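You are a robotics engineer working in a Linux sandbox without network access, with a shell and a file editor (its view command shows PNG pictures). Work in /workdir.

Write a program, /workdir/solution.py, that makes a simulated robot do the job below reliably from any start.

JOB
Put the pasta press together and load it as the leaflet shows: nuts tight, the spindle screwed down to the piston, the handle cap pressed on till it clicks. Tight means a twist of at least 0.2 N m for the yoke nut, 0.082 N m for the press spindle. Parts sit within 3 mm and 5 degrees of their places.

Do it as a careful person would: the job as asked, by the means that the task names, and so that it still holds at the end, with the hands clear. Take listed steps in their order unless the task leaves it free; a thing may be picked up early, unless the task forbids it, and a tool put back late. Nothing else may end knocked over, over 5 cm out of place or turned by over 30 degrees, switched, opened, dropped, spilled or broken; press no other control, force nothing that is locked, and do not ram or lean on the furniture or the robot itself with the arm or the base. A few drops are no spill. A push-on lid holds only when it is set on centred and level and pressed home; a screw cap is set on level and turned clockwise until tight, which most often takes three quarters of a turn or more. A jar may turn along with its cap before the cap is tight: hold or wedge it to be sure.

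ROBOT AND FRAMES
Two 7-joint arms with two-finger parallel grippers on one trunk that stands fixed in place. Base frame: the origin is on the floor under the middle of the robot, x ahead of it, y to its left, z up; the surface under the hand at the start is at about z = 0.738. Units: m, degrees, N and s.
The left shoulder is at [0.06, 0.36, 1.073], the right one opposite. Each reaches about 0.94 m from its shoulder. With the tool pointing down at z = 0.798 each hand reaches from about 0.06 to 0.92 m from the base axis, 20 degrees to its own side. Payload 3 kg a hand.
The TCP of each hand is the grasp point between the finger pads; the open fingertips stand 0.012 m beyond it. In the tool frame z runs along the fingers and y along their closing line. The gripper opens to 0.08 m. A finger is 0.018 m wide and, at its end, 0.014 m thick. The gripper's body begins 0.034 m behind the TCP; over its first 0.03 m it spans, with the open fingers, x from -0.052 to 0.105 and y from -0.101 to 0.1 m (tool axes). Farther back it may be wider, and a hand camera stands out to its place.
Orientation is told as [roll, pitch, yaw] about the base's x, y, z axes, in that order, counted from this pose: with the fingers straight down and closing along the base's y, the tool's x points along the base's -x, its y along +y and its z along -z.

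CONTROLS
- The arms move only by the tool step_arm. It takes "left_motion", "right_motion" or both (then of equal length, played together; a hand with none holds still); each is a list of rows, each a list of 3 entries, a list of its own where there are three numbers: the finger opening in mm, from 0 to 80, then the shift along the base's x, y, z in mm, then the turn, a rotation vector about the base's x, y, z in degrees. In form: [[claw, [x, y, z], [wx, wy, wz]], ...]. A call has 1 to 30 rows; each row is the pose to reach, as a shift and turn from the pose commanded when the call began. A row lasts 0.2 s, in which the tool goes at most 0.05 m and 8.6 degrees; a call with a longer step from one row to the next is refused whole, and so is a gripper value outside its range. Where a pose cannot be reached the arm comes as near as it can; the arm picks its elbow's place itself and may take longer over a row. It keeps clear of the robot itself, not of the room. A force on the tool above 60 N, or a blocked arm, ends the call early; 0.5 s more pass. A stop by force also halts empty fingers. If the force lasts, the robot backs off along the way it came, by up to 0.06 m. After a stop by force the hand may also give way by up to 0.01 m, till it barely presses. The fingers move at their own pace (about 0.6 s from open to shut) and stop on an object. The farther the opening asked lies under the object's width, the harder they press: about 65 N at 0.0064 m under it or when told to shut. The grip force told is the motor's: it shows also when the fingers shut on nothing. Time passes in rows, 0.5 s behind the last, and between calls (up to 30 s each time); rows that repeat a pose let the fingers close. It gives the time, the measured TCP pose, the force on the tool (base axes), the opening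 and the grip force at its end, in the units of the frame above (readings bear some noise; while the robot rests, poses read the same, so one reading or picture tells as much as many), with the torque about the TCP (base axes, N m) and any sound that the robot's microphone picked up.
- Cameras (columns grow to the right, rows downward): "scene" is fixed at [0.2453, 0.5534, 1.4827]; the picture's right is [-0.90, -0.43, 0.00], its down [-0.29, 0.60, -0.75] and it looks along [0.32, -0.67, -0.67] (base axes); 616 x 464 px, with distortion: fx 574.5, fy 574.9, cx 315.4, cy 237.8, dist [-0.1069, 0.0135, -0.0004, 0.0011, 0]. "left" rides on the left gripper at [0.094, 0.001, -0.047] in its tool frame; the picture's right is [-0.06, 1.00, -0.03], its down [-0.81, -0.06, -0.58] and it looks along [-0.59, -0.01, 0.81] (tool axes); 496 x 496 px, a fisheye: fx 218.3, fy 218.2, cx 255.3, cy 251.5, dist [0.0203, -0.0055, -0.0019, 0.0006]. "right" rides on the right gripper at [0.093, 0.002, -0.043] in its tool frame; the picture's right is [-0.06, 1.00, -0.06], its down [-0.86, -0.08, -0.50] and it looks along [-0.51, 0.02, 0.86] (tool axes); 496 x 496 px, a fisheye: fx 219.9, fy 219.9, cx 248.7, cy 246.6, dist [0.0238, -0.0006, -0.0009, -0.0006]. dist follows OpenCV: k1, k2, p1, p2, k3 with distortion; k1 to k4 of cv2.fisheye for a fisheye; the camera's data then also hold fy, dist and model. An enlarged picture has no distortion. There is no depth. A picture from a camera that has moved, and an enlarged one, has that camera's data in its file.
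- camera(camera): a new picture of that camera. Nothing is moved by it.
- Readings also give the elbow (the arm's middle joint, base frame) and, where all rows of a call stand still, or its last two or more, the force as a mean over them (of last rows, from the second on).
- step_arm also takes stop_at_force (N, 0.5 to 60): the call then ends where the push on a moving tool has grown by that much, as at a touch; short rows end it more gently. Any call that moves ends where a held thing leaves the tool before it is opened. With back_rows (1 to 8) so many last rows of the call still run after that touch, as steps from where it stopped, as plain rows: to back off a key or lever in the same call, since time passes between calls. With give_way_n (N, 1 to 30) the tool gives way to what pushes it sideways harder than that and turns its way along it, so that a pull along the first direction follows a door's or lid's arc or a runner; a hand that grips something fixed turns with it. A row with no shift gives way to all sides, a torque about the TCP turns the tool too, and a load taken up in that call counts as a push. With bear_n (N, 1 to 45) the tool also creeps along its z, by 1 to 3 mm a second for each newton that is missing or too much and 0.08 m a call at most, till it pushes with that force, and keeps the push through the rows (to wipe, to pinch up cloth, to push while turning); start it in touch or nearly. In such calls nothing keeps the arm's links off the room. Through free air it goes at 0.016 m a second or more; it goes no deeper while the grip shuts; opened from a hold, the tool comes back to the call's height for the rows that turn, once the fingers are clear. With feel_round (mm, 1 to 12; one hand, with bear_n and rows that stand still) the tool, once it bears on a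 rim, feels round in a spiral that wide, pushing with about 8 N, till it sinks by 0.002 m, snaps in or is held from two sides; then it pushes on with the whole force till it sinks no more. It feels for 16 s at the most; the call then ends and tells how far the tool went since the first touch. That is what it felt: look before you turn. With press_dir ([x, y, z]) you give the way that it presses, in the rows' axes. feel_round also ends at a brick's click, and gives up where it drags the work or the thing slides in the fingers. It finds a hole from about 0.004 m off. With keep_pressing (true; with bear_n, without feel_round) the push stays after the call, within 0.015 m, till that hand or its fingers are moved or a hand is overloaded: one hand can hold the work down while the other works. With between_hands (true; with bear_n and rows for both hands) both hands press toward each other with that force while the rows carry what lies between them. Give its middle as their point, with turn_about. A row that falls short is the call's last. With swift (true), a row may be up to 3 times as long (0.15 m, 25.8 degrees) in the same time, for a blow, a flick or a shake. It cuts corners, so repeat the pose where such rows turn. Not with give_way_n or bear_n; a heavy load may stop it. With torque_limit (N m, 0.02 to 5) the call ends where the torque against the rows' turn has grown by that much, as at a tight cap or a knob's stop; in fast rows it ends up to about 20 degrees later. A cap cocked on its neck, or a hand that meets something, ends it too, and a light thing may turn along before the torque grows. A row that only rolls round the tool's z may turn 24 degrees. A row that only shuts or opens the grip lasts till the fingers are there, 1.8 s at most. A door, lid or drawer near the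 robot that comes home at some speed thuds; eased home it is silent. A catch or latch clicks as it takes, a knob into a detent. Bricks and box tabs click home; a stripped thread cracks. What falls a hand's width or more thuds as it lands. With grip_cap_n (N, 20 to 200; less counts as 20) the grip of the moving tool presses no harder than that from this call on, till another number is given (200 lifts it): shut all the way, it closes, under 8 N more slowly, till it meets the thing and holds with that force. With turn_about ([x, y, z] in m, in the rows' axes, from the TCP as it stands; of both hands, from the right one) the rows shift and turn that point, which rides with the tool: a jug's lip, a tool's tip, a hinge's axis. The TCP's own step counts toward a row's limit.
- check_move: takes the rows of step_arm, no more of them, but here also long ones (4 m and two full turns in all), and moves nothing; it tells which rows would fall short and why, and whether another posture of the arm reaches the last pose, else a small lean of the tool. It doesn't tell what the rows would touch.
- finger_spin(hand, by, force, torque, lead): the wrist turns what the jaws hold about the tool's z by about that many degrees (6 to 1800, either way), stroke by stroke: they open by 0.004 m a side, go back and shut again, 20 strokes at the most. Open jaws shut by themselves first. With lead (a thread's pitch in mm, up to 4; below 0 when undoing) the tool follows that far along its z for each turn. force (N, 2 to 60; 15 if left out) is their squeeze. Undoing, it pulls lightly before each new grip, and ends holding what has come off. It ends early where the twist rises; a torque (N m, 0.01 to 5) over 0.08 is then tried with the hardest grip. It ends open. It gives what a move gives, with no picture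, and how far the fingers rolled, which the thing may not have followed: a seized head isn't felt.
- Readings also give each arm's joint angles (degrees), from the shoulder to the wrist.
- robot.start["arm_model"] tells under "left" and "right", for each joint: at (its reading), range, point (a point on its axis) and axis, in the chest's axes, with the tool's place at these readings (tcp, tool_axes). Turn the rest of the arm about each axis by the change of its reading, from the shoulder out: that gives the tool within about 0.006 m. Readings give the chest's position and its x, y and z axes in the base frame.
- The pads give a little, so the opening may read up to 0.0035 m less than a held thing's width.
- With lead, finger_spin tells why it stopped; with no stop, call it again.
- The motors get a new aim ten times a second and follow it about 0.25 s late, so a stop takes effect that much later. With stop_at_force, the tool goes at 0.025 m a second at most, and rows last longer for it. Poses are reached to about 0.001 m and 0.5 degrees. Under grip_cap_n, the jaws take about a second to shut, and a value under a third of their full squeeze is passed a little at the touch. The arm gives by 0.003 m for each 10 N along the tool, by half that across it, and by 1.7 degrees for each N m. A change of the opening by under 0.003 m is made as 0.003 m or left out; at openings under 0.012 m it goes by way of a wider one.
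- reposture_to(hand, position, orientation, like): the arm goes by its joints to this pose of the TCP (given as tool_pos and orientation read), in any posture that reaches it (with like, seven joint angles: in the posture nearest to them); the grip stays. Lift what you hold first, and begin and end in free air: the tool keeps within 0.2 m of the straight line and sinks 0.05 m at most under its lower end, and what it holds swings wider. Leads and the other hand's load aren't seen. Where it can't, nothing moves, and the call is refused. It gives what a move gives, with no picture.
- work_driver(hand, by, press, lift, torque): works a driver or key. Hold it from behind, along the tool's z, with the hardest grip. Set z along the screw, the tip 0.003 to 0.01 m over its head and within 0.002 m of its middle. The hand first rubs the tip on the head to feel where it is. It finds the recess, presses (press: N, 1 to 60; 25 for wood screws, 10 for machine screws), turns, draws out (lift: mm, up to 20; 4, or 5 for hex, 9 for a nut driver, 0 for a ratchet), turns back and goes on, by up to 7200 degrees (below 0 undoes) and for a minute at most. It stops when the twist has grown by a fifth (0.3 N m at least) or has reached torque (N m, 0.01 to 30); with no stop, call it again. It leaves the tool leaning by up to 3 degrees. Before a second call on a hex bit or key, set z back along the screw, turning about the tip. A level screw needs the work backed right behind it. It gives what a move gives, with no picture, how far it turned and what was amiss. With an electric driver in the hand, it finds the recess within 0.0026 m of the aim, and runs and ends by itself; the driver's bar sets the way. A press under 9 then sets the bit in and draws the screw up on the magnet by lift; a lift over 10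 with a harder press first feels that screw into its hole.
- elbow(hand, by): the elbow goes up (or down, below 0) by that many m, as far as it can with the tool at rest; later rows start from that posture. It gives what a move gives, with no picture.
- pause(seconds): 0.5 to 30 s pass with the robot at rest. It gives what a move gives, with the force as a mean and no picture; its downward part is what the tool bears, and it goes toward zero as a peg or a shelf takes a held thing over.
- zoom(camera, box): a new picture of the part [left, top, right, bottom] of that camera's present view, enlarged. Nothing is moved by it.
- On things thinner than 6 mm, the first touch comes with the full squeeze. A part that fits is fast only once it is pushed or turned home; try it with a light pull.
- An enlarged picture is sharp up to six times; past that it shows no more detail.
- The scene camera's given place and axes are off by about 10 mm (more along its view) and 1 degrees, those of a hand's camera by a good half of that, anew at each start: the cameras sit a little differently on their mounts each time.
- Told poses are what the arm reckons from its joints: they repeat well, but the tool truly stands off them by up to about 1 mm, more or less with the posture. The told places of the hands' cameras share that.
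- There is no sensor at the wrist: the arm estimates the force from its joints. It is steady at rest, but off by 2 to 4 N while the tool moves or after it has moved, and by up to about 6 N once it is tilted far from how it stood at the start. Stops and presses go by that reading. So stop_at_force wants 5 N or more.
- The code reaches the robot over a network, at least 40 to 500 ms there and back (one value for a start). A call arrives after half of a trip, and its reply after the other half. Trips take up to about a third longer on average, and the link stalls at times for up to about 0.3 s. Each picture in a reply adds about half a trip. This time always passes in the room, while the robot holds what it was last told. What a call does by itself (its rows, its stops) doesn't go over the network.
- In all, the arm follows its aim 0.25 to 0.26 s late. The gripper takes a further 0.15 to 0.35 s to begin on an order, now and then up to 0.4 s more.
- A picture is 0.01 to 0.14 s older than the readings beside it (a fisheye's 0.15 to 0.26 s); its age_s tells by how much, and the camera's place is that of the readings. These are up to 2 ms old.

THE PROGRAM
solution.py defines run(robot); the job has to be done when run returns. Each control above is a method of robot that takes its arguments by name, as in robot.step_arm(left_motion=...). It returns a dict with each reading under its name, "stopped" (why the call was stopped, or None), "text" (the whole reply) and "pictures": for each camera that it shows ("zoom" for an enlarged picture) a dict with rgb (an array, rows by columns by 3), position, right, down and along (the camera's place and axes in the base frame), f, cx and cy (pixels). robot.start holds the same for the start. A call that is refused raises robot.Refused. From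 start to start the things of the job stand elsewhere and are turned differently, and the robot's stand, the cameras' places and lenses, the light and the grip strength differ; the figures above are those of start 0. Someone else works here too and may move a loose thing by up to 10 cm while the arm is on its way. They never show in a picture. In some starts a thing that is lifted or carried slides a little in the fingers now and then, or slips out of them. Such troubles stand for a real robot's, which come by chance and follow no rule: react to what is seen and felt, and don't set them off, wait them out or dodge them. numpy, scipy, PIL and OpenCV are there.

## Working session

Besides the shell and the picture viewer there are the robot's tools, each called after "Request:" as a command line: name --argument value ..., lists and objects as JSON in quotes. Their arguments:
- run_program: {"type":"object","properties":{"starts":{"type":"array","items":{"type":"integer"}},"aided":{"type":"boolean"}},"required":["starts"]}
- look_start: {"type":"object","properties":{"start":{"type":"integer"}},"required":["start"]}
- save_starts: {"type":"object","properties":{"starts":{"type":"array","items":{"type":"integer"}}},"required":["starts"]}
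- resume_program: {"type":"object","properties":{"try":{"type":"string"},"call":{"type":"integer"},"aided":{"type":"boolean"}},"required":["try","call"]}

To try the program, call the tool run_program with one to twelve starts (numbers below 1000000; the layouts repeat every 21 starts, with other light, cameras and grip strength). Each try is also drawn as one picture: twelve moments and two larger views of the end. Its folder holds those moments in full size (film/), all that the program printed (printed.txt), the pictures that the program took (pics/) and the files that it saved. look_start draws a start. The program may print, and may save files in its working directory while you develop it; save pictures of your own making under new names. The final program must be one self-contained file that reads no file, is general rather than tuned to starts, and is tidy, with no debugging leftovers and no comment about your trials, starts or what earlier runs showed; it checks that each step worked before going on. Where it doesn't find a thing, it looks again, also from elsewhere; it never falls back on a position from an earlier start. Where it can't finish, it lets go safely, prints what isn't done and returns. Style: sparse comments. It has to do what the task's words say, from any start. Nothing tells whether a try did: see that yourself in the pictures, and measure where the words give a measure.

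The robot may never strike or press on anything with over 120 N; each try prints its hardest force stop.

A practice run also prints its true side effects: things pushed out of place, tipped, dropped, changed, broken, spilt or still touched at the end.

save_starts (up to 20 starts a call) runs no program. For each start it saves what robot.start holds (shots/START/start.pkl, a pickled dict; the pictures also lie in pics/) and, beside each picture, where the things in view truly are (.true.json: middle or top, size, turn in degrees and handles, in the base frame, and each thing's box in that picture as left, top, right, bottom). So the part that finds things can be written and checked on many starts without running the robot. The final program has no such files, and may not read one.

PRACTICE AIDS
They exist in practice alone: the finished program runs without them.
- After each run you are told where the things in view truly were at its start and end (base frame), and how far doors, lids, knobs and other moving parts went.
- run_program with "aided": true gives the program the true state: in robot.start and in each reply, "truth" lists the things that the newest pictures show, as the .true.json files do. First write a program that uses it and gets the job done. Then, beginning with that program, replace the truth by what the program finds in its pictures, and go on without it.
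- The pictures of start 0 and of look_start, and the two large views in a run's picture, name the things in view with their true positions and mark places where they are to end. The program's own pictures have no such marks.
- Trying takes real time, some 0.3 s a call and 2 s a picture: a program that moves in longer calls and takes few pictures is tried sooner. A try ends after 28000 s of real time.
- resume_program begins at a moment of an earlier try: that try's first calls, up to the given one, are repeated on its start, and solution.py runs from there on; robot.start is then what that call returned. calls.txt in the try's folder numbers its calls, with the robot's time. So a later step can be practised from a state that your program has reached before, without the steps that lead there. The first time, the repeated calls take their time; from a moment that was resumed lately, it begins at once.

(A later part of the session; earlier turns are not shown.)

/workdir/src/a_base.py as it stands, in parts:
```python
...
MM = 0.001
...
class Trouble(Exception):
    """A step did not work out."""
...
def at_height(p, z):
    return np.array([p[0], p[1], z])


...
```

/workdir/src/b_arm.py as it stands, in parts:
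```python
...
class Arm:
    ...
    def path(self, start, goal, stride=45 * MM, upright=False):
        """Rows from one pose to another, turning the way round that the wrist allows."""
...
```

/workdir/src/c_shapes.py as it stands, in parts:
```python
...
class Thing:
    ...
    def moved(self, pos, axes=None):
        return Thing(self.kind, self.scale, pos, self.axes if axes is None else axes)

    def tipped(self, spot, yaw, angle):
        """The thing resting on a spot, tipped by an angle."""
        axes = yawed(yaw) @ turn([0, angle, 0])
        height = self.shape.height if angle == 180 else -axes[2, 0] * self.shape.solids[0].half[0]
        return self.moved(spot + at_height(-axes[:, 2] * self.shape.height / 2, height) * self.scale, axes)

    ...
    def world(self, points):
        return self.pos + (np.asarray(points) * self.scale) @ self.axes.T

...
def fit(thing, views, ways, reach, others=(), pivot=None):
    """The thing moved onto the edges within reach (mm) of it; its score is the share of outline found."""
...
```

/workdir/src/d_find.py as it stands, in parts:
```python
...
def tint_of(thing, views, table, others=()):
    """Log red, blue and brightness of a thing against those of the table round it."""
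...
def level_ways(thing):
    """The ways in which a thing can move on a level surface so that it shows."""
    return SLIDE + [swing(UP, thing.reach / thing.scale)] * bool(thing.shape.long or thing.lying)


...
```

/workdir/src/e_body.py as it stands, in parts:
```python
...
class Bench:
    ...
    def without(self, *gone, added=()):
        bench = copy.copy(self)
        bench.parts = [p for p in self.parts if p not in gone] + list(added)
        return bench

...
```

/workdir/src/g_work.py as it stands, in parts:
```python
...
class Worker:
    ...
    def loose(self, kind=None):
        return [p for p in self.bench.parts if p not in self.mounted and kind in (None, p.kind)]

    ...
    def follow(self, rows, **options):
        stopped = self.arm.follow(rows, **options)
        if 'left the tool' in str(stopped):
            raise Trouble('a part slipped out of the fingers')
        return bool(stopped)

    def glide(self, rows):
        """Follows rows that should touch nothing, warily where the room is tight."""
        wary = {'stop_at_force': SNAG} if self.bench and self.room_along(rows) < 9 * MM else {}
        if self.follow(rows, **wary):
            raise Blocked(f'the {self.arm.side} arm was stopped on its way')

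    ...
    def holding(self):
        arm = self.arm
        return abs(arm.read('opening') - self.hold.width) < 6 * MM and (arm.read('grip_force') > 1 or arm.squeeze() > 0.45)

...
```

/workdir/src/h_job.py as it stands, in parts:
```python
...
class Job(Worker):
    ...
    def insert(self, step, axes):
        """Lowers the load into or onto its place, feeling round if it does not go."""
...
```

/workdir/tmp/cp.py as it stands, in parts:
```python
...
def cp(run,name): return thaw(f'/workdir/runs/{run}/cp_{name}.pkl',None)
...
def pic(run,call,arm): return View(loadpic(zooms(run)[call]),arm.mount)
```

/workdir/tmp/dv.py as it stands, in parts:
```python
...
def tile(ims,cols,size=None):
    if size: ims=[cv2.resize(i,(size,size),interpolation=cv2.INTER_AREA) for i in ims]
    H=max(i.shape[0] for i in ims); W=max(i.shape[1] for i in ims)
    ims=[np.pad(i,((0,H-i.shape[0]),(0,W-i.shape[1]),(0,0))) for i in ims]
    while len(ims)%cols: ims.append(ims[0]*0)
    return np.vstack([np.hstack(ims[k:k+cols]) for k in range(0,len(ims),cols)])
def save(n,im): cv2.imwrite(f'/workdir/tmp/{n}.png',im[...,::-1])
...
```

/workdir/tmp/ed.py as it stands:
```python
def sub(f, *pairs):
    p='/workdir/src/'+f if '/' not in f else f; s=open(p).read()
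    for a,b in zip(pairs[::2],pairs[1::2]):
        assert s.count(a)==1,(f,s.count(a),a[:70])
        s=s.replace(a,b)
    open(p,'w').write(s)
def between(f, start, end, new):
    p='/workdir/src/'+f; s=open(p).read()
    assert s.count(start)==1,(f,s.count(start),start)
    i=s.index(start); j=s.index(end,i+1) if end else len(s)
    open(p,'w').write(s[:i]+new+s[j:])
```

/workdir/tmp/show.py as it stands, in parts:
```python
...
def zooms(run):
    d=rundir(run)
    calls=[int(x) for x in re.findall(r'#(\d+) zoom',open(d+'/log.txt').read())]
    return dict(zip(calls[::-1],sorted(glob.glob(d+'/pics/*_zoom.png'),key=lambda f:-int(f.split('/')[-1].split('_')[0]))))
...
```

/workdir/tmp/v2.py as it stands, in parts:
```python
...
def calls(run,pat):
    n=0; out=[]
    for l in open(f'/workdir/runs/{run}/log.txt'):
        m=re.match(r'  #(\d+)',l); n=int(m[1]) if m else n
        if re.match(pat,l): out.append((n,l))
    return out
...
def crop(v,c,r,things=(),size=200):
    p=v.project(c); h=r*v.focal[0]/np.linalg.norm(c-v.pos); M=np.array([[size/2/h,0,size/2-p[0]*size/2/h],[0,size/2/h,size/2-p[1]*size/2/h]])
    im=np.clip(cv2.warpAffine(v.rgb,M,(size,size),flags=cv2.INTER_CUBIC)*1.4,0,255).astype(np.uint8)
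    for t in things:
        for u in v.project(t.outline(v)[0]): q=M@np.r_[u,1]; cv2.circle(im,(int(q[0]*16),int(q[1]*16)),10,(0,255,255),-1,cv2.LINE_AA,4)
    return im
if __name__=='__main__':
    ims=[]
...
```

Request:
run_program --starts '[1,4,9,12,17,25,30,43]'

```text
start 1: the program ran to its end; ended at 1725 s after 752 calls; force stops 0; side effects: none; picture: runs/045_start1/film.png
truly, at the start (base frame, m): bronze die middle [0.5, -0.269, 0.746], turned -131.0 degrees; press barrel middle [0.912, 0.114, 0.786], turned -143.0 degrees; roll of stiff dough middle [0.674, 0.139, 0.772], turned -152.0 degrees; press piston middle [0.754, 0.023, 0.756], turned 110.0 degrees; press pillar middle [0.737, -0.249, 0.813], turned 84.0 degrees; press pillar middle [0.75, -0.286, 0.813], turned -13.0 degrees; press yoke middle [0.505, -0.129, 0.751], turned -50.0 degrees; press handle middle [0.599, -0.357, 0.746], turned 67.0 degrees; yoke nut middle [0.557, 0.108, 0.746], turned -110.0 degrees; yoke nut middle [0.605, -0.463, 0.746], turned -139.0 degrees; press spindle middle [0.711, -0.332, 0.809], turned -160.0 degrees; handle cap middle [0.521, -0.324, 0.748], turned -177.0 degrees
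truly, at the end (base frame, m): bronze die middle [0.68, -0.119, 0.817], turned -134.0 degrees; press barrel middle [0.68, -0.119, 0.863], turned -127.0 degrees; roll of stiff dough middle [0.679, -0.118, 0.859], turned -166.0 degrees; press piston middle [0.68, -0.119, 0.911], turned 111.0 degrees; press pillar middle [0.671, -0.176, 0.879], turned 38.0 degrees; press pillar middle [0.689, -0.062, 0.879], turned -21.0 degrees; press yoke middle [0.68, -0.119, 0.955], turned -99.0 degrees; press handle middle [0.604, -0.384, 0.746], turned 70.0 degrees; yoke nut middle [0.671, -0.176, 0.968], turned 124.0 degrees; yoke nut middle [0.689, -0.062, 0.968], turned -150.0 degrees; press spindle middle [0.519, -0.051, 0.797], turned -38.0 degrees; handle cap middle [0.506, -0.335, 0.748], turned 171.0 degrees
Not done: spindle, handle, cap; the spindle cannot be moved.

start 4: the program ran to its end; ended at 2021 s after 1230 calls; force stops 0; side effects: none; picture: runs/045_start4/film.png
truly, at the start (base frame, m): bronze die middle [0.556, -0.15, 0.745], turned 106.0 degrees; press barrel middle [0.639, -0.226, 0.785], turned 109.0 degrees; roll of stiff dough middle [0.667, 0.124, 0.771], turned -93.0 degrees; press piston middle [0.577, -0.085, 0.756], turned 50.0 degrees; press pillar middle [0.823, -0.198, 0.812], turned -21.0 degrees; press pillar middle [0.836, -0.283, 0.812], turned 77.0 degrees; press yoke middle [0.724, -0.351, 0.75], turned -108.0 degrees; press handle middle [0.818, 0.143, 0.745], turned 1.0 degrees; yoke nut middle [0.469, -0.335, 0.745], turned 102.0 degrees; yoke nut middle [0.878, -0.39, 0.745], turned -128.0 degrees; press spindle middle [0.801, -0.315, 0.808], turned -70.0 degrees; handle cap middle [0.615, 0.128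, 0.747], turned 128.0 degrees
truly, at the end (base frame, m): bronze die middle [0.73, -0.121, 0.816], turned 81.0 degrees; press barrel middle [0.73, -0.121, 0.862], turned 101.0 degrees; roll of stiff dough middle [0.731, -0.123, 0.857], turned -136.0 degrees; press piston middle [0.73, -0.121, 0.909], turned 147.0 degrees; press pillar middle [0.725, -0.178, 0.877], turned -127.0 degrees; press pillar middle [0.734, -0.063, 0.877], turned 130.0 degrees; press yoke middle [0.724, -0.351, 0.75], turned -108.0 degrees; press handle middle [0.818, 0.143, 0.745], turned 1.0 degrees; yoke nut middle [0.469, -0.335, 0.745], turned 102.0 degrees; yoke nut middle [0.878, -0.39, 0.745], turned -128.0 degrees; press spindle middle [0.801, -0.315, 0.808], turned -70.0 degrees; handle cap middle [0.615, 0.128, 0.747], turned 128.0 degrees
Not done: pillar, yoke, nut, nut, spindle, handle, cap; the pillar cannot be moved.

start 9: the program ran to its end; ended at 2432 s after 1194 calls; force stops 0; side effects: none; picture: runs/045_start9/film.png
truly, at the start (base frame, m): bronze die middle [0.668, 0.237, 0.743], turned -71.0 degrees; press barrel middle [0.726, 0.135, 0.785], turned 119.0 degrees; roll of stiff dough middle [0.726, 0.019, 0.77], turned 125.0 degrees; press piston middle [0.723, 0.26, 0.754], turned 117.0 degrees; press pillar middle [0.756, -0.071, 0.813], turned 55.0 degrees; press pillar middle [0.775, -0.138, 0.813], turned 162.0 degrees; press yoke middle [0.742, 0.391, 0.748], turned 83.0 degrees; press handle middle [0.558, 0.039, 0.743], turned -90.0 degrees; yoke nut middle [0.452, 0.271, 0.743], turned 78.0 degrees; yoke nut middle [0.688, -0.134, 0.743], turned -114.0 degrees; press spindle middle [0.798, -0.168, 0.808], turned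 -150.0 degrees; handle cap middle [0.467, -0.095, 0.745], turned -168.0 degrees; sauce pot lid middle [0.523, 0.465, 0.749], turned -86.0 degrees; sauce pot middle [0.454, 0.523, 0.754], turned -127.0 degrees
truly, at the end (base frame, m): bronze die middle [0.647, 0.099, 0.817], turned -92.0 degrees; press barrel middle [0.648, 0.099, 0.865], turned -137.0 degrees; roll of stiff dough middle [0.648, 0.1, 0.86], turned 85.0 degrees; press piston middle [0.647, 0.099, 0.914], turned 83.0 degrees; press pillar middle [0.652, 0.04, 0.881], turned 71.0 degrees; press pillar middle [0.643, 0.158, 0.881], turned 83.0 degrees; press yoke middle [0.647, 0.1, 0.96], turned 95.0 degrees; press handle middle [0.648, 0.099, 1.039], turned -96.0 degrees; yoke nut middle [0.652, 0.039, 0.973], turned -77.0 degrees; yoke nut middle [0.643, 0.159, 0.973], turned 178.0 degrees; press spindle middle [0.647, 0.1, 0.995], turned -7.0 degrees; handle cap middle [0.647, 0.1, 1.057], turned 175.0 degrees; sauce pot middle [0.454, 0.523, 0.754], turned -127.0 degrees
The pasta press is put together and loaded.

start 12: the program ran to its end; ended at 2638 s after 1242 calls; force stops 0; side effects: none; picture: runs/045_start12/film.png
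truly, at the start (base frame, m): bronze die middle [0.539, -0.097, 0.745], turned -106.0 degrees; press barrel middle [0.821, 0.301, 0.784], turned 100.0 degrees; roll of stiff dough middle [0.632, 0.141, 0.77], turned -98.0 degrees; press piston middle [0.597, 0.372, 0.755], turned 117.0 degrees; press pillar middle [0.887, 0.068, 0.811], turned 36.0 degrees; press pillar middle [0.87, 0.008, 0.811], turned 36.0 degrees; press yoke middle [0.595, 0.003, 0.75], turned -104.0 degrees; press handle middle [0.798, 0.517, 0.745], turned -3.0 degrees; yoke nut middle [0.478, 0.326, 0.745], turned 121.0 degrees; yoke nut middle [0.596, 0.234, 0.745], turned -56.0 degrees; press spindle middle [0.878, -0.045, 0.806], turned 90.0 degrees; handle cap middle [0.67, 0.203, 0.747], turned -167.0 degrees; sauce pot lid middle [0.527, 0.518, 0.751], turned -61.0 degrees; hard cheese cube middle [0.652, 0.536, 0.757], turned -86.0 degrees; sauce pot middle [0.559, 0.626, 0.76], turned -71.0 degrees; hard cheese cube middle [0.65, 0.588, 0.757], turned -94.0 degrees
truly, at the end (base frame, m): bronze die middle [0.734, 0.199, 0.815], turned 133.0 degrees; press barrel middle [0.734, 0.199, 0.86], turned 73.0 degrees; roll of stiff dough middle [0.734, 0.198, 0.855], turned 2.0 degrees; press piston middle [0.734, 0.199, 0.906], turned 130.0 degrees; press pillar middle [0.721, 0.253, 0.875], turned 114.0 degrees; press pillar middle [0.746, 0.143, 0.875], turned -64.0 degrees; press yoke middle [0.734, 0.199, 0.949], turned -77.0 degrees; press handle middle [0.734, 0.199, 1.023], turned -62.0 degrees; yoke nut middle [0.721, 0.254, 0.961], turned 113.0 degrees; yoke nut middle [0.746, 0.144, 0.961], turned 97.0 degrees; press spindle middle [0.734, 0.199, 0.982], turned 28.0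 degrees; handle cap middle [0.734, 0.199, 1.041], turned -165.0 degrees
The pasta press is put together and loaded.

start 17: the program ran to its end; ended at 1309 s after 682 calls; force stops 0; side effects: none; picture: runs/045_start17/film.png
truly, at the start (base frame, m): bronze die middle [0.485, -0.314, 0.753], turned -31.0 degrees; press barrel middle [0.837, -0.069, 0.795], turned 9.0 degrees; roll of stiff dough middle [0.524, 0.094, 0.78], turned 26.0 degrees; press piston middle [0.545, 0.241, 0.764], turned 76.0 degrees; press pillar middle [0.712, -0.184, 0.822], turned -1.0 degrees; press pillar middle [0.697, -0.227, 0.822], turned -90.0 degrees; press yoke middle [0.774, 0.175, 0.758], turned -151.0 degrees; press handle middle [0.521, -0.184, 0.753], turned -71.0 degrees; yoke nut middle [0.598, 0.119, 0.753], turned -167.0 degrees; yoke nut middle [0.861, -0.287, 0.753], turned 101.0 degrees; press spindle middle [0.708, -0.294, 0.818], turned -83.0 degrees; handle cap middle [0.522, 0.027, 0.755], turned 142.0 degrees; sauce pot lid middle [0.633, 0.345, 0.759], turned -108.0 degrees; hard cheese cube middle [0.732, 0.29, 0.765], turned -95.0 degrees; hard cheese cube middle [0.739, 0.343, 0.765], turned -103.0 degrees; cheese board middle [0.739, 0.343, 0.75], turned -97.0 degrees
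truly, at the end (base frame, m): bronze die middle [0.717, -0.018, 0.826], turned 138.0 degrees; press barrel middle [0.717, -0.018, 0.874], turned 29.0 degrees; roll of stiff dough middle [0.718, -0.016, 0.868], turned -24.0 degrees; press piston middle [0.717, -0.018, 0.922], turned 85.0 degrees; press pillar middle [0.712, -0.077, 0.889], turned 1.0 degrees; press pillar middle [0.723, 0.041, 0.889], turned -101.0 degrees; press yoke middle [0.884, 0.122, 0.758], turned 83.0 degrees; press handle middle [0.521, -0.184, 0.753], turned -71.0 degrees; yoke nut middle [0.598, 0.119, 0.753], turned -167.0 degrees; yoke nut middle [0.861, -0.287, 0.753], turned 101.0 degrees; press spindle middle [0.814, 0.074, 0.757], turned -132.0 degrees; handle cap middle [0.522, 0.027, 0.755], turned 142.0 degrees
Not done: yoke, nut, nut, spindle, handle, cap; the spindle cannot be moved.

start 25: the program ran to its end; ended at 2006 s after 830 calls; force stops 0; side effects: none; picture: runs/045_start25/film.png
truly, at the start (base frame, m): bronze die middle [0.556, -0.15, 0.745], turned 106.0 degrees; press barrel middle [0.639, -0.226, 0.785], turned 109.0 degrees; roll of stiff dough middle [0.667, 0.124, 0.771], turned -93.0 degrees; press piston middle [0.577, -0.085, 0.756], turned 50.0 degrees; press pillar middle [0.823, -0.198, 0.812], turned -21.0 degrees; press pillar middle [0.836, -0.283, 0.812], turned 77.0 degrees; press yoke middle [0.724, -0.351, 0.75], turned -108.0 degrees; press handle middle [0.818, 0.143, 0.745], turned 1.0 degrees; yoke nut middle [0.469, -0.335, 0.745], turned 102.0 degrees; yoke nut middle [0.878, -0.39, 0.745], turned -128.0 degrees; press spindle middle [0.801, -0.315, 0.808], turned -70.0 degrees; handle cap middle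 [0.615, 0.128, 0.747], turned 128.0 degrees; sauce pot lid middle [0.65, 0.205, 0.752], turned -99.0 degrees
truly, at the end (base frame, m): bronze die middle [0.73, -0.121, 0.816], turned -9.0 degrees; press barrel middle [0.73, -0.12, 0.862], turned 83.0 degrees; roll of stiff dough middle [0.73, -0.12, 0.857], turned -147.0 degrees; press piston middle [0.729, -0.12, 0.908], turned 30.0 degrees; press pillar middle [0.734, -0.063, 0.877], turned -86.0 degrees; press pillar middle [0.724, -0.178, 0.877], turned 77.0 degrees; press yoke middle [0.73, -0.12, 0.953], turned -95.0 degrees; press handle middle [0.73, -0.121, 1.028], turned 84.0 degrees; yoke nut middle [0.725, -0.178, 0.965], turned 107.0 degrees; yoke nut middle [0.734, -0.064, 0.965], turned -10.0 degrees; press spindle middle [0.73, -0.12, 0.986], turned 174.0 degrees; handle cap middle [0.73, -0.12, 1.046], turned 99.0 degrees
The pasta press is put together and loaded.

start 30: the program ran to its end; ended at 2229 s after 1012 calls; force stops 0; side effects: press spindle was dropped, not set down; press piston was dropped, not set down; picture: runs/045_start30/film.png
truly, at the start (base frame, m): bronze die middle [0.668, 0.237, 0.743], turned -71.0 degrees; press barrel middle [0.726, 0.135, 0.785], turned 119.0 degrees; roll of stiff dough middle [0.726, 0.019, 0.77], turned 125.0 degrees; press piston middle [0.723, 0.259, 0.754], turned 117.0 degrees; press pillar middle [0.756, -0.071, 0.813], turned 55.0 degrees; press pillar middle [0.775, -0.139, 0.813], turned 162.0 degrees; press yoke middle [0.742, 0.39, 0.748], turned 83.0 degrees; press handle middle [0.558, 0.039, 0.743], turned -90.0 degrees; yoke nut middle [0.452, 0.271, 0.743], turned 77.0 degrees; yoke nut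 middle [0.688, -0.135, 0.743], turned -114.0 degrees; press spindle middle [0.798, -0.169, 0.808], turned -150.0 degrees; handle cap middle [0.467, -0.096, 0.745], turned -168.0 degrees; sauce pot lid middle [0.524, 0.464, 0.749], turned -86.0 degrees; sauce pot middle [0.454, 0.523, 0.754], turned -127.0 degrees; hard cheese cube middle [0.653, 0.431, 0.756], turned -57.0 degrees; hard cheese cube middle [0.625, 0.478, 0.756], turned -65.0 degrees
truly, at the end (base frame, m): bronze die middle [0.648, 0.099, 0.817], turned 14.0 degrees; press barrel middle [0.648, 0.099, 0.865], turned -137.0 degrees; roll of stiff dough middle [0.647, 0.098, 0.86], turned 84.0 degrees; press piston middle [0.648, 0.099, 0.914], turned 42.0 degrees; press pillar middle [0.652, 0.039, 0.881], turned 69.0 degrees; press pillar middle [0.643, 0.158, 0.881], turned -125.0 degrees; press yoke middle [0.647, 0.098, 0.96], turned 94.0 degrees; press handle middle [0.647, 0.099, 1.039], turned -99.0 degrees; yoke nut middle [0.643, 0.159, 0.973], turned -76.0 degrees; yoke nut middle [0.652, 0.039, 0.973], turned 159.0 degrees; press spindle middle [0.647, 0.098, 0.995], turned 81.0 degrees; handle cap middle [0.751, -0.006, 0.745], turned -115.0 degrees; sauce pot middle [0.454, 0.523, 0.754], turned -127.0 degrees
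Not done: cap; the cap cannot be moved.

start 43: the program ran to its end; ended at 771 s after 451 calls; force stops 0; side effects: none; picture: runs/045_start43/film.png
truly, at the start (base frame, m): bronze die middle [0.5, -0.269, 0.746], turned -131.0 degrees; press barrel middle [0.912, 0.114, 0.786], turned -143.0 degrees; roll of stiff dough middle [0.674, 0.139, 0.772], turned -152.0 degrees; press piston middle [0.754, 0.023, 0.756], turned 110.0 degrees; press pillar middle [0.737, -0.249, 0.813], turned 84.0 degrees; press pillar middle [0.75, -0.286, 0.813], turned -13.0 degrees; press yoke middle [0.505, -0.129, 0.751], turned -50.0 degrees; press handle middle [0.599, -0.357, 0.746], turned 67.0 degrees; yoke nut middle [0.557, 0.108, 0.746], turned -110.0 degrees; yoke nut middle [0.605, -0.463, 0.746], turned -139.0 degrees; press spindle middle [0.711, -0.332, 0.809], turned -160.0 degrees; handle cap middle [0.521, -0.324, 0.748], turned -177.0 degrees
truly, at the end (base frame, m): bronze die middle [0.68, -0.119, 0.817], turned 140.0 degrees; press barrel middle [1.024, -0.071, 0.764], turned -124.0 degrees; roll of stiff dough middle [0.674, 0.139, 0.772], turned -152.0 degrees; press piston middle [0.754, 0.023, 0.756], turned 110.0 degrees; press pillar middle [0.737, -0.249, 0.813], turned 84.0 degrees; press pillar middle [0.75, -0.286, 0.813], turned -13.0 degrees; press yoke middle [0.505, -0.129, 0.751], turned -50.0 degrees; press handle middle [0.599, -0.357, 0.746], turned 67.0 degrees; yoke nut middle [0.557, 0.108, 0.746], turned -110.0 degrees; yoke nut middle [0.605, -0.463, 0.746], turned -139.0 degrees; press spindle middle [0.711, -0.332, 0.809], turned -160.0 degrees; handle cap middle [0.521, -0.324, 0.748], turned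 -177.0 degrees
Not done: barrel, dough, piston, pillar, pillar, yoke, nut, nut, spindle, handle, cap; the barrel is nowhere to be seen.
```

```bash
cd /workdir; tmp/build; tmp/sm 045 1100 | sed 's/ | thud#[0-9]*//g'
```

```text
1: SLIP(die#112 r7 z850.1) | F(die 0 1.15) | DROP(spindle#489 z73) | F(spi 84.5 0.66) | !#550 spindle missed | F(spi 84.5 0.63) | slid(spindle#616 1,3,0d s0.17) | !#621 spindle missed | F(spi 84.5 0.22) | F(spi 84.5 0.37) | F(spi 84.5 1.41) | !#732 spindle cannot be moved | !#733 spindle cannot be moved | !#734 spindle cannot be moved | !#735 spindle cannot be moved | !#736 spindle cannot be moved | !#737 spindle cannot be moved | !#738 spindle cannot be moved | !#739 spindle cannot be moved
4: !#144 barrel missed | F(bar 0 1.54) | SLIP(piston#265 r9 z809.4) | F(pis 0 1.21) | DROP(piston#326 z213) | F(pis 0 1.21) | !#439 pillar missed | F(pil 0 1.18) | DROP(pillar#514 z249) | F(pil 90 0.36) | F(pil 90 0.34) | F(pil 90 0.29) | F(pil 90 0.31) | F(pil 90 0.4) | F(pil 0 0.06) | F(pil 90 0.4) | !#862 pillar lost | F(pil 90 0.34) | F(pil 90 0.22) | F(pil 90 0.41) | F(pil 90 0.43) | F(pil 90 0.36) | F(pil 90 0.38) | F(pil 90 0.49) | !#1211 pillar cannot be moved | !#1212 pillar cannot be moved | !#1213 pillar cannot be moved | !#1214 pillar cannot be moved | !#1215 pillar cannot be moved | !#1216 pillar cannot be moved | !#1217 pillar cannot be moved | !#1218 pillar cannot be moved
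9: DROP(die#152 z253) | F(die 0 0.99) | slid(dough#291 1,4,-0d s0.43) | slid(dough#297 2,5,-0d s0.31) | SLIP(piston#323 r9 z1040.8) | F(pis 0 0.79) | DROP(piston#390 z70) | F(pis 0 0.88) | slid(piston#464 2,0,6d s0.5) | DROP(pillar#526 z141) | F(pil 90 0.72) | DROP(nut#691 z121) | F(nut 0 1.11) | SLIP(handle#939 r6 z1105.3) | F(han 0 0.96) | DROP(cap#1043 z354) | F(cap 90 0.77) | slid(cap#1138 2,1,7d s0.56)
12: !#124 dough could not be set down | DROP(dough#126 z48) | F(dou 0 1.25) | SLIP(die#220 r11 z807.4) | F(die 0 1.21) | !#274 die missed | F(die 0 1.15) | SLIP(dough#417 r13 z992.6) | slid(dough#423 -0,6,-0d s0.33) | SLIP(dough#444 r3 z808.4) | slid(dough#449 -1,3,-1d s0.42) | SLIP(dough#450 r15 z800.7) | SLIP(dough#483 r14 z996.9) | slid(dough#489 -0,6,-0d s0.37) | DROP(pillar#587 z143) | F(pil 90 1.12) | SLIP(nut#768 r6 z1014.2) | F(nut 180 1.06) | DROP(handle#1053 z356) | F(han 0 1.26) | DROP(handle#1123 z48) | F(han 0 1.27)
17: DROP(yoke#341 z50) | F(yok 0 0.99) | DROP(yoke#411 z274) | F(yok 0 0.87) | DROP(spindle#511 z112) | F(spi 84.5 1.07) | DROP(spindle#605 z95) | F(spi 84.5 0.97) | !#662 spindle cannot be moved | !#663 spindle cannot be moved | !#664 spindle cannot be moved | !#665 spindle cannot be moved | !#666 spindle cannot be moved | !#667 spindle cannot be moved | !#668 spindle cannot be moved | !#669 spindle cannot be moved
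25: SLIP(die#139 r10 z831.4) | F(die 0 1.05) | DROP(piston#295 z213) | F(pis 0 1.44) | DROP(yoke#465 z257) | DROP(nut#549 z231) | F(nut 0 1.04) | DROP(handle#758 z355)
30: slid(dough#212 -8,2,-7d s0.29) | DROP(dough#214 z185) | DROP(piston#262 z272) | F(pis 90 0.76) | !#559 nut missed | F(nut 0 1.08) | DROP(spindle#665 z207) | F(spi 84.5 0.79) | DROP(spindle#766 z238) | F(spi 0 1.28) | slid(handle#888 -2,4,-0d s0.49) | DROP(cap#911 z354) | F(cap 90 0.47) | !#992 cap cannot be moved | !#993 cap cannot be moved | !#994 cap cannot be moved | !#995 cap cannot be moved | !#996 cap cannot be moved | !#997 cap cannot be moved | !#998 cap cannot be moved | !#999 cap cannot be moved
43: DROP(barrel#153 z270) | !#298 barrel lost | !#439 barrel lost
```

```bash
cd /workdir && C=500 tmp/ev 045_start4 512 570; echo; C=1800 tmp/ev 045_start1 487 733; echo; C=1500 tmp/ev 045_start17 411 663; echo; C=700 tmp/ev 045_start30 910 993; grep -c . runs/045_start43/log.txt; grep "fallen? barrel" runs/045_start43/log.txt | sort -t']' -k2 | awk '{print $NF, $0}' | sort -rn | head -3
```

```text
in hand pillar [0.32 -0.03 -0.62] 0.14 0.47 0|guide [-0.03 -0.13 0. ] 0.0 0.44|DROP pillar [59.73 -0.21 248.93]|TROUBLE a part slipped out of the fingers|ON PLACE? pillar [61.75 0.19 79.81] 0.0

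DROP spindle [-198.76 -62.11 73.4 ]|TROUBLE a part slipped out of the fingers|stock cap [-5.29 -2.97 0. ] 0.95|stock handle [6.59 -20.7 0. ] 0.99| poses [(84.5, 0.66), (84.5, 0.57), (84.5, 0.4), (0, 0.34)] leaning 84.5 0.64 [-84.23 -0. 5.77] 0.38|FOUND spindle 84.5 [582.55 -350.12 749.75] -26.01 0.65 0.66|RIGHTING spindle 11.87 0 inf
PICK spindle 11.87 right 0 0 [529.67 -324.32 744.09]|sight spindle [2.08 -0.77] -0.14 0.16 0.57|opening 25.7 14.8|TROUBLE the spindle is not where it was|stock cap [-8.78 -8.38 0. ] 1.01| poses [(84.5, 0.63), (84.5, 0.6), (84.5, 0.42), (0, 0.32)] leaning 84.5 0.71 [-87.59 0.03 -2.41] -0.55|FOUND spindle 84.5 [581.17 -353.35 749.75] -21.74 0.68 0.63|RIGHTING spindle 12.75 0 inf
PICK spindle 12.75 right 0 0 [526.51 -331.56 744.09]|sight spindle [-2.1 0.66] 0.03 0.15 0.61|opening 14.0 14.8|SET DOWN spindle [520. -59.42 738.35]|in hand spindle [0.63 -0.05 3.03] 0.06 0.17 0|foot [-0. -0.52 5.85]|sight spindle [2.83 -6.37] 0.0 0.05 0.21|TROUBLE the spindle is not where it was| poses [(84.5, 0.22), (84.5, 0.21), (0, 0.2), (84.5, 0.18)] leaning 84.5 0.2 [-79.01 0.02 10.99] -0.2|FOUND spindle 84.5 [686.23 122.02 749.75] 151.11 0.37 0.22| poses [(84.5, 0.37), (84.5, 0.28), (84.5, 0.27), (84.5, 0.18)] leaning 84.5 0.28 [-89.67 0.08 -0.32] 76.77|FOUND spindle 84.5 [631.25 -155.29 826.65] -96.19 0.39 0.37| poses [(84.5, 1.41), (84.5, 1.23), (84.5, 0.32), (84.5, 0.31)] leaning 84.5 1.24 [-84.72 -0. 5.28] -0.03|FOUND spindle 84.5 [667.09 -133.33 749.75] 82.72 0.32 1.41|RIGHTING spindle inf None inf|TROUBLE the spindle cannot be moved|RIGHTING spindle inf None inf|TROUBLE the spindle cannot be moved

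DROP yoke [67.83 -8.41 273.76]|TROUBLE a part slipped out of the fingers|stock yoke [153.4 77.13 -269.7 ] 1.09| poses [(0, 0.87), (180, 0.47)] leaning 0 0.94 [-1.13 -1.34 88.25] -2.03|FOUND yoke 0 [885.54 123.49 758.31] 83.04 0.94 0.87|STUCK ['yoke']|raking budget left 42 68.08|RAKE yoke [('l', -18, 0, 0), ('l', -18, 62, 90), ('l', -18, 62, 90)]
PICK spindle 5.5 right 0 0 [708.31 -294.45 756.83]|sight spindle [-0.66 -0.36] 0.0 0.32 1.26|opening 26.4 27.57|SET DOWN spindle [480. 130.84 745.5 ]|in hand spindle [-0.06 0.14 0.12] 0.03 0.4 0|foot [-0.33 0.16 -0.69]|sight spindle [-0.03 -0.91] 0.0 0.33 1.33
PICK spindle 9.02 left -18 0 [479.64 130.09 745.5 ]|sight spindle [0.85 1.5 ] 0.0 0.34 1.39|opening 26.6 27.57
 PUSH yoke 0, 0, 0.034) 13.38 83.04 16.0|DROP spindle [96.56 -18.8 111.92]|TROUBLE a part slipped out of the fingers| poses [(84.5, 1.07), (84.5, 0.45), (84.5, 0.33), (0, 0.29)] leaning 84.5 1.12 [-84.56 0. 5.44] -0.42|FOUND spindle 84.5 [722.1 137.33 757.19] 147.45 1.08 1.07|RIGHTING spindle 6.78 0 inf
PICK spindle 6.78 left 0 0 [772.91 104.89 751.39]|sight spindle [-0.18 0.22] 0.08 0.29 1.01|opening 26.4 27.18|SET DOWN spindle [480. 130.84 745.5 ]|in hand spindle [0.05 -0.23 -0.26] -0.15 0.48 0|foot [0.62 -0.4 -0.06]|sight spindle [0.13 -0.27] 0.0 0.47 1.68|STUCK ['yoke']|raking budget left 42 55.26|RAKE yoke [('l', -18, 0, 0), ('l', -18, 62, 90), ('l', -18, 62, 90)]
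PICK spindle 9.02 left -18 0 [480.75 130.17 745.5 ]|sight spindle [0.64 0.19] 0.0 0.35 1.37|opening 26

DROP cap [-0.04 0.21 353.97]|TROUBLE a part slipped out of the fingers|ON PLACE? cap [-5.04 -2.81 313.48] 0.07| poses [(90, 0.47), (90, 0.47), (90, 0.47), (90, 0.4)] leaning 90 0.52 [-85.89 0.02 4.11] -0.25|FOUND cap 90 [750.86 -5.26 746.28] -31.68 0.33 0.47|RIGHTING cap inf None inf|TROUBLE the cap cannot be moved|RIGHTING cap inf None inf|TROUBLE the cap cannot be moved
625
0.22   fallen? barrel 0 92.7 [ 534.87 -466.29  762.9 ] 168.0 0.09 0.22
0.17   fallen? barrel 80 0 [ 700.32 -183.77  862.35] 0.0 0.09 0.17
0.17   fallen? barrel 80 0 [ 662.37 -188.79  862.35] 0.0 0.05 0.17
```

```bash
cd /workdir && N=75 W=120 tmp/lg 045_start12 405 500 | grep -v "pause\|reposture\| 1r c[0-9]* \[0. 0. 0.\] -> .* g 0\.[0-3]" | sed 's/ -> \[[^]]*\]//; s/ F \[[^]]*\]//; s/ t[0-9]* / /' | cut -c1-80 | tr '\n' '|'
```

```text
 #407 l 2r c36 [0. 0. 0.] o 35.3 g 0.1| #408 l 1r c33 [0. 0. 0.] o 33.3 g 3.1 {'stopped': 'LEFT row 1 '}|opening 33.6 35.65| #412 l 13r c33 [0. 0. 50.] S18 o 33.6 g 3.4|in hand dough [0.04 0. 1.6 ] 0.03 0.31 0| #415 l 1r c33 [0. 0. 0.] o 33.3 g 3.3| #416 l 7r c33 [30.2 13.3 0. ] o 33.6 g 4.0| #417 l 13r c33 [0. 0. 150.1] o 33.0 g 2.3 {'stopped': 'LEFT row 13'}|TROUBLE <run_path>.Trouble: a part slipped out of the fingers|CHECKPOINT trouble417 call 417|SET DOWN dough [520. 99.32 737.59]| #418 l 1r c33 [0. 0. 0.] o 33.0 g 2.7| #419 l 8r c33 [-30.4 -17.7 0.1] o 33.0 g 2.3| #420 l 13r c33 [-0.2 -0.1 -150.9] o 33.3 g 2.8|in hand dough [-0.28 0.01 6.19] -0.26 0.33 1| #424 l 18r c33 [-0.1 0.1 -45.6] S6 o 33.3 g 3.2|foot [0.33 0.17 0.9 ]| #425 l 4r c52 [0. 0. 0.] o 51.5 g 0.0| #426 l 10r c52 [0. 0. 38.2] S18 o 51.5 g 0.0|sight dough [-0.4 -0.09] 0.0 0.53 1.24| #429 l 15r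 c52 [0. 0. 60.] S18 o 51.5 g 0.0|PICK dough 8.52 left 0 0 [519.92 99.41 737.59]| #431 l 2r c52 [0. 0. 0.] o 51.5 g 0.0| #432 l 4r c80 [0.1 0. -55.9] o 80.1 g 0.1|sight dough [-0.03 0.15] 0.0 0.56 1.34| #436 l 4r c52 [0. 0.1 -0.1] o 52.1 g 0.1| #437 l 11r c52 [0. -0. -41.9] S10 o 52.1 g 0.0| #439 l 2r c36 [0. 0. 0.] o 36.1 g 0.0| #440 l 1r c34 [0. 0. 0.] o 33.9 g 3.0|opening 33.9 35.65| #444 l 13r c34 [0. 0. 50.] S18 o 33.9 g 3.0 {'stopped': 'LEFT row 3 '}|TROUBLE <run_path>.Trouble: a part slipped out of the fingers|CHECKPOINT trouble444 call 444|SET DOWN dough [520. 99.32 737.59]| #445 l 5r c34 [0. 0. 33.] o 33.9 g 3.4| #446 l 2r c34 [0.1 -0.2 -0. ] o 33.9 g 3.2| #447 l 1r c34 [0. -0.1 0.1] o 33.9 g 3.4|in hand dough [-1.2 0. 3.42] -1.07 0.42 1| #450 l 17r c34 [0. -0. -42.2] S6 o 33.3 g 1.6 {'stopped': 'LEFT row 15'}|TROUBLE <run_path>.Trouble: a part slipped out of the fingers|CHECKPOINT trouble450 call 450|SET DOWN dough [520. 99.32 737.59]| #451 l 5r c34 [0. 0. 44.1] o 33.3 g 1.9| #452 l 2r c34 [0.2 -0.2 0.2] o 33.3 g 1.4| #453 l 1r c34 [0.1 -0.1 0.2] o 33.3 g 1.3|in hand dough [-0.41 -0. 0.82] -0.37 0.31 0| #456 l 18r c34 [0.1 -0.1 -45.6] S6 o 33.3 g 0.8|foot [0.61 -0.59 0.06]| #457 l 4r c52 [0. 0. 0.] o 51.5 g 0.1| #458 l 9r c52 [0. 0. 34.2] S18 o 51.5 g 0.0|sight dough [-0.75 0.29] 0.0 0.54 1.27| #461 l 15r c52 [0. 0. 60.] S18 o 51.5 g 0.1|PICK dough 8.52 left 0 0 [519.86 99.02 737.59]| #463 l 2r c52 [-0.1 -0.7 -0. ] o 51.5 g 0.1| #464 l 4r c80 [-0. 0. -55.1] o 80.1 g 0.1|sight dough [0.14 -0.01] 0.0 0.57 1.39| #468 l 4r c52 [0.2 0. -0. ] o 52.1 g 0.1| #469 l 11r c52 [0. 0. -41.8] S10 o 52.1 g 0.1| #471 l 2r c36 [0. 0. 0.] o 36.1 g 0.0| #472 l 1r c34 [0. 0. 0.] o 33.6 g 1.9|opening 33.9 35.65| #476 l 13r c34 [0. 0. 50.] S18 o 33.9 g 3.1|in hand dough [-0.26 0. 0.76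] -0.25 0.38 0| #479 l 1r c34 [0. 0. 0.] o 33.9 g 3.3| #480 l 7r c34 [31.6 14.9 -0.1] o 33.9 g 3.9| #482 l 13r c34 [0. 0. 151.3] o 34.2 g 3.2| #483 l 17r c34 [181.4 84.8 -0. ] o 33.9 g 2.0 {'stopped': 'LEFT row 14'}|TROUBLE <run_path>.Trouble: a part slipped out of the fingers|CHECKPOINT trouble483 call 483|
```

```bash
cd /workdir && python - <<'E'
import sys; sys.path.insert(0,'tmp')
from ed import *
between('g_work.py',"    def follow(self, rows","    def glide(",'''    def follow(self, rows, **options):
        """Runs rows, and tells whether they were stopped; a lightly held load may be told lost when it is not."""
        arm = self.arm
        for _ in range(5):
            stopped = arm.follow(rows, **options)
            if 'left the tool' not in str(stopped):
                return bool(stopped)
            if self.load and not self.holding():
                break
            rows = rows[np.argmin([np.linalg.norm(p - arm.pos) + 0.1 * np.linalg.norm(a - arm.axes) for p, a in rows]):]
        raise Trouble('a part slipped out of the fingers')

''')
E
cd tmp; export OMP_NUM_THREADS=1 OPENBLAS_NUM_THREADS=1; cat > v8.py <<'E'
from v2 import *
def views_before(run,j,n):
    ks=sorted(k for k in zooms(run) if k<=n)[-4:]; side=[l for m,l in calls(run,r'  #\d+ t') if m<ks[0]][-1].split()[2]
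    return [pic(run,k,j.arms[side=='r']) for k in ks]
def cp_before(run,n): return cp(run,[l.split()[1] for m,l in calls(run,'CHECKPOINT') if m<n][-1])
if __name__=='__main__':
  ims=[]
  run='045_start4'; n=calls(run,'ON PLACE. pillar')[0][0]; j=cp_before(run,n); V=views_before(run,j,n); part=j.load; B=j.bench.without(part)
  t=part.moved(B.stand.world([61.75,0.19,79.8]),np.eye(3)); f=fit(t,V,level_ways(t),1,B.things); print(f.score,tint_of(f,V,B.table,B.things))
  ims+=[crop(w,t.middle,0.1,[f],240) for w in V]
  run='045_start1'; F=calls(run,'FOUND spindle')
  for n,l in (F[0],F[-1]):
    j=cp_before(run,n); V=views_before(run,j,n); part=j.loose('spindle')[0]; v=[float(x) for x in l.replace('[',' ').replace(']',' ').split()[3:]]
    t=part.tipped(at_height(np.array(v[:3])*MM,j.bench.table),v[3],84.5); ims+=[crop(w,t.middle,0.09,[t],240) for w in V]
  save('a',tile(ims,6))
E
python v8.py
```

```text
0.4527941582740388 [ 0.52  0.11 -0.76]
```

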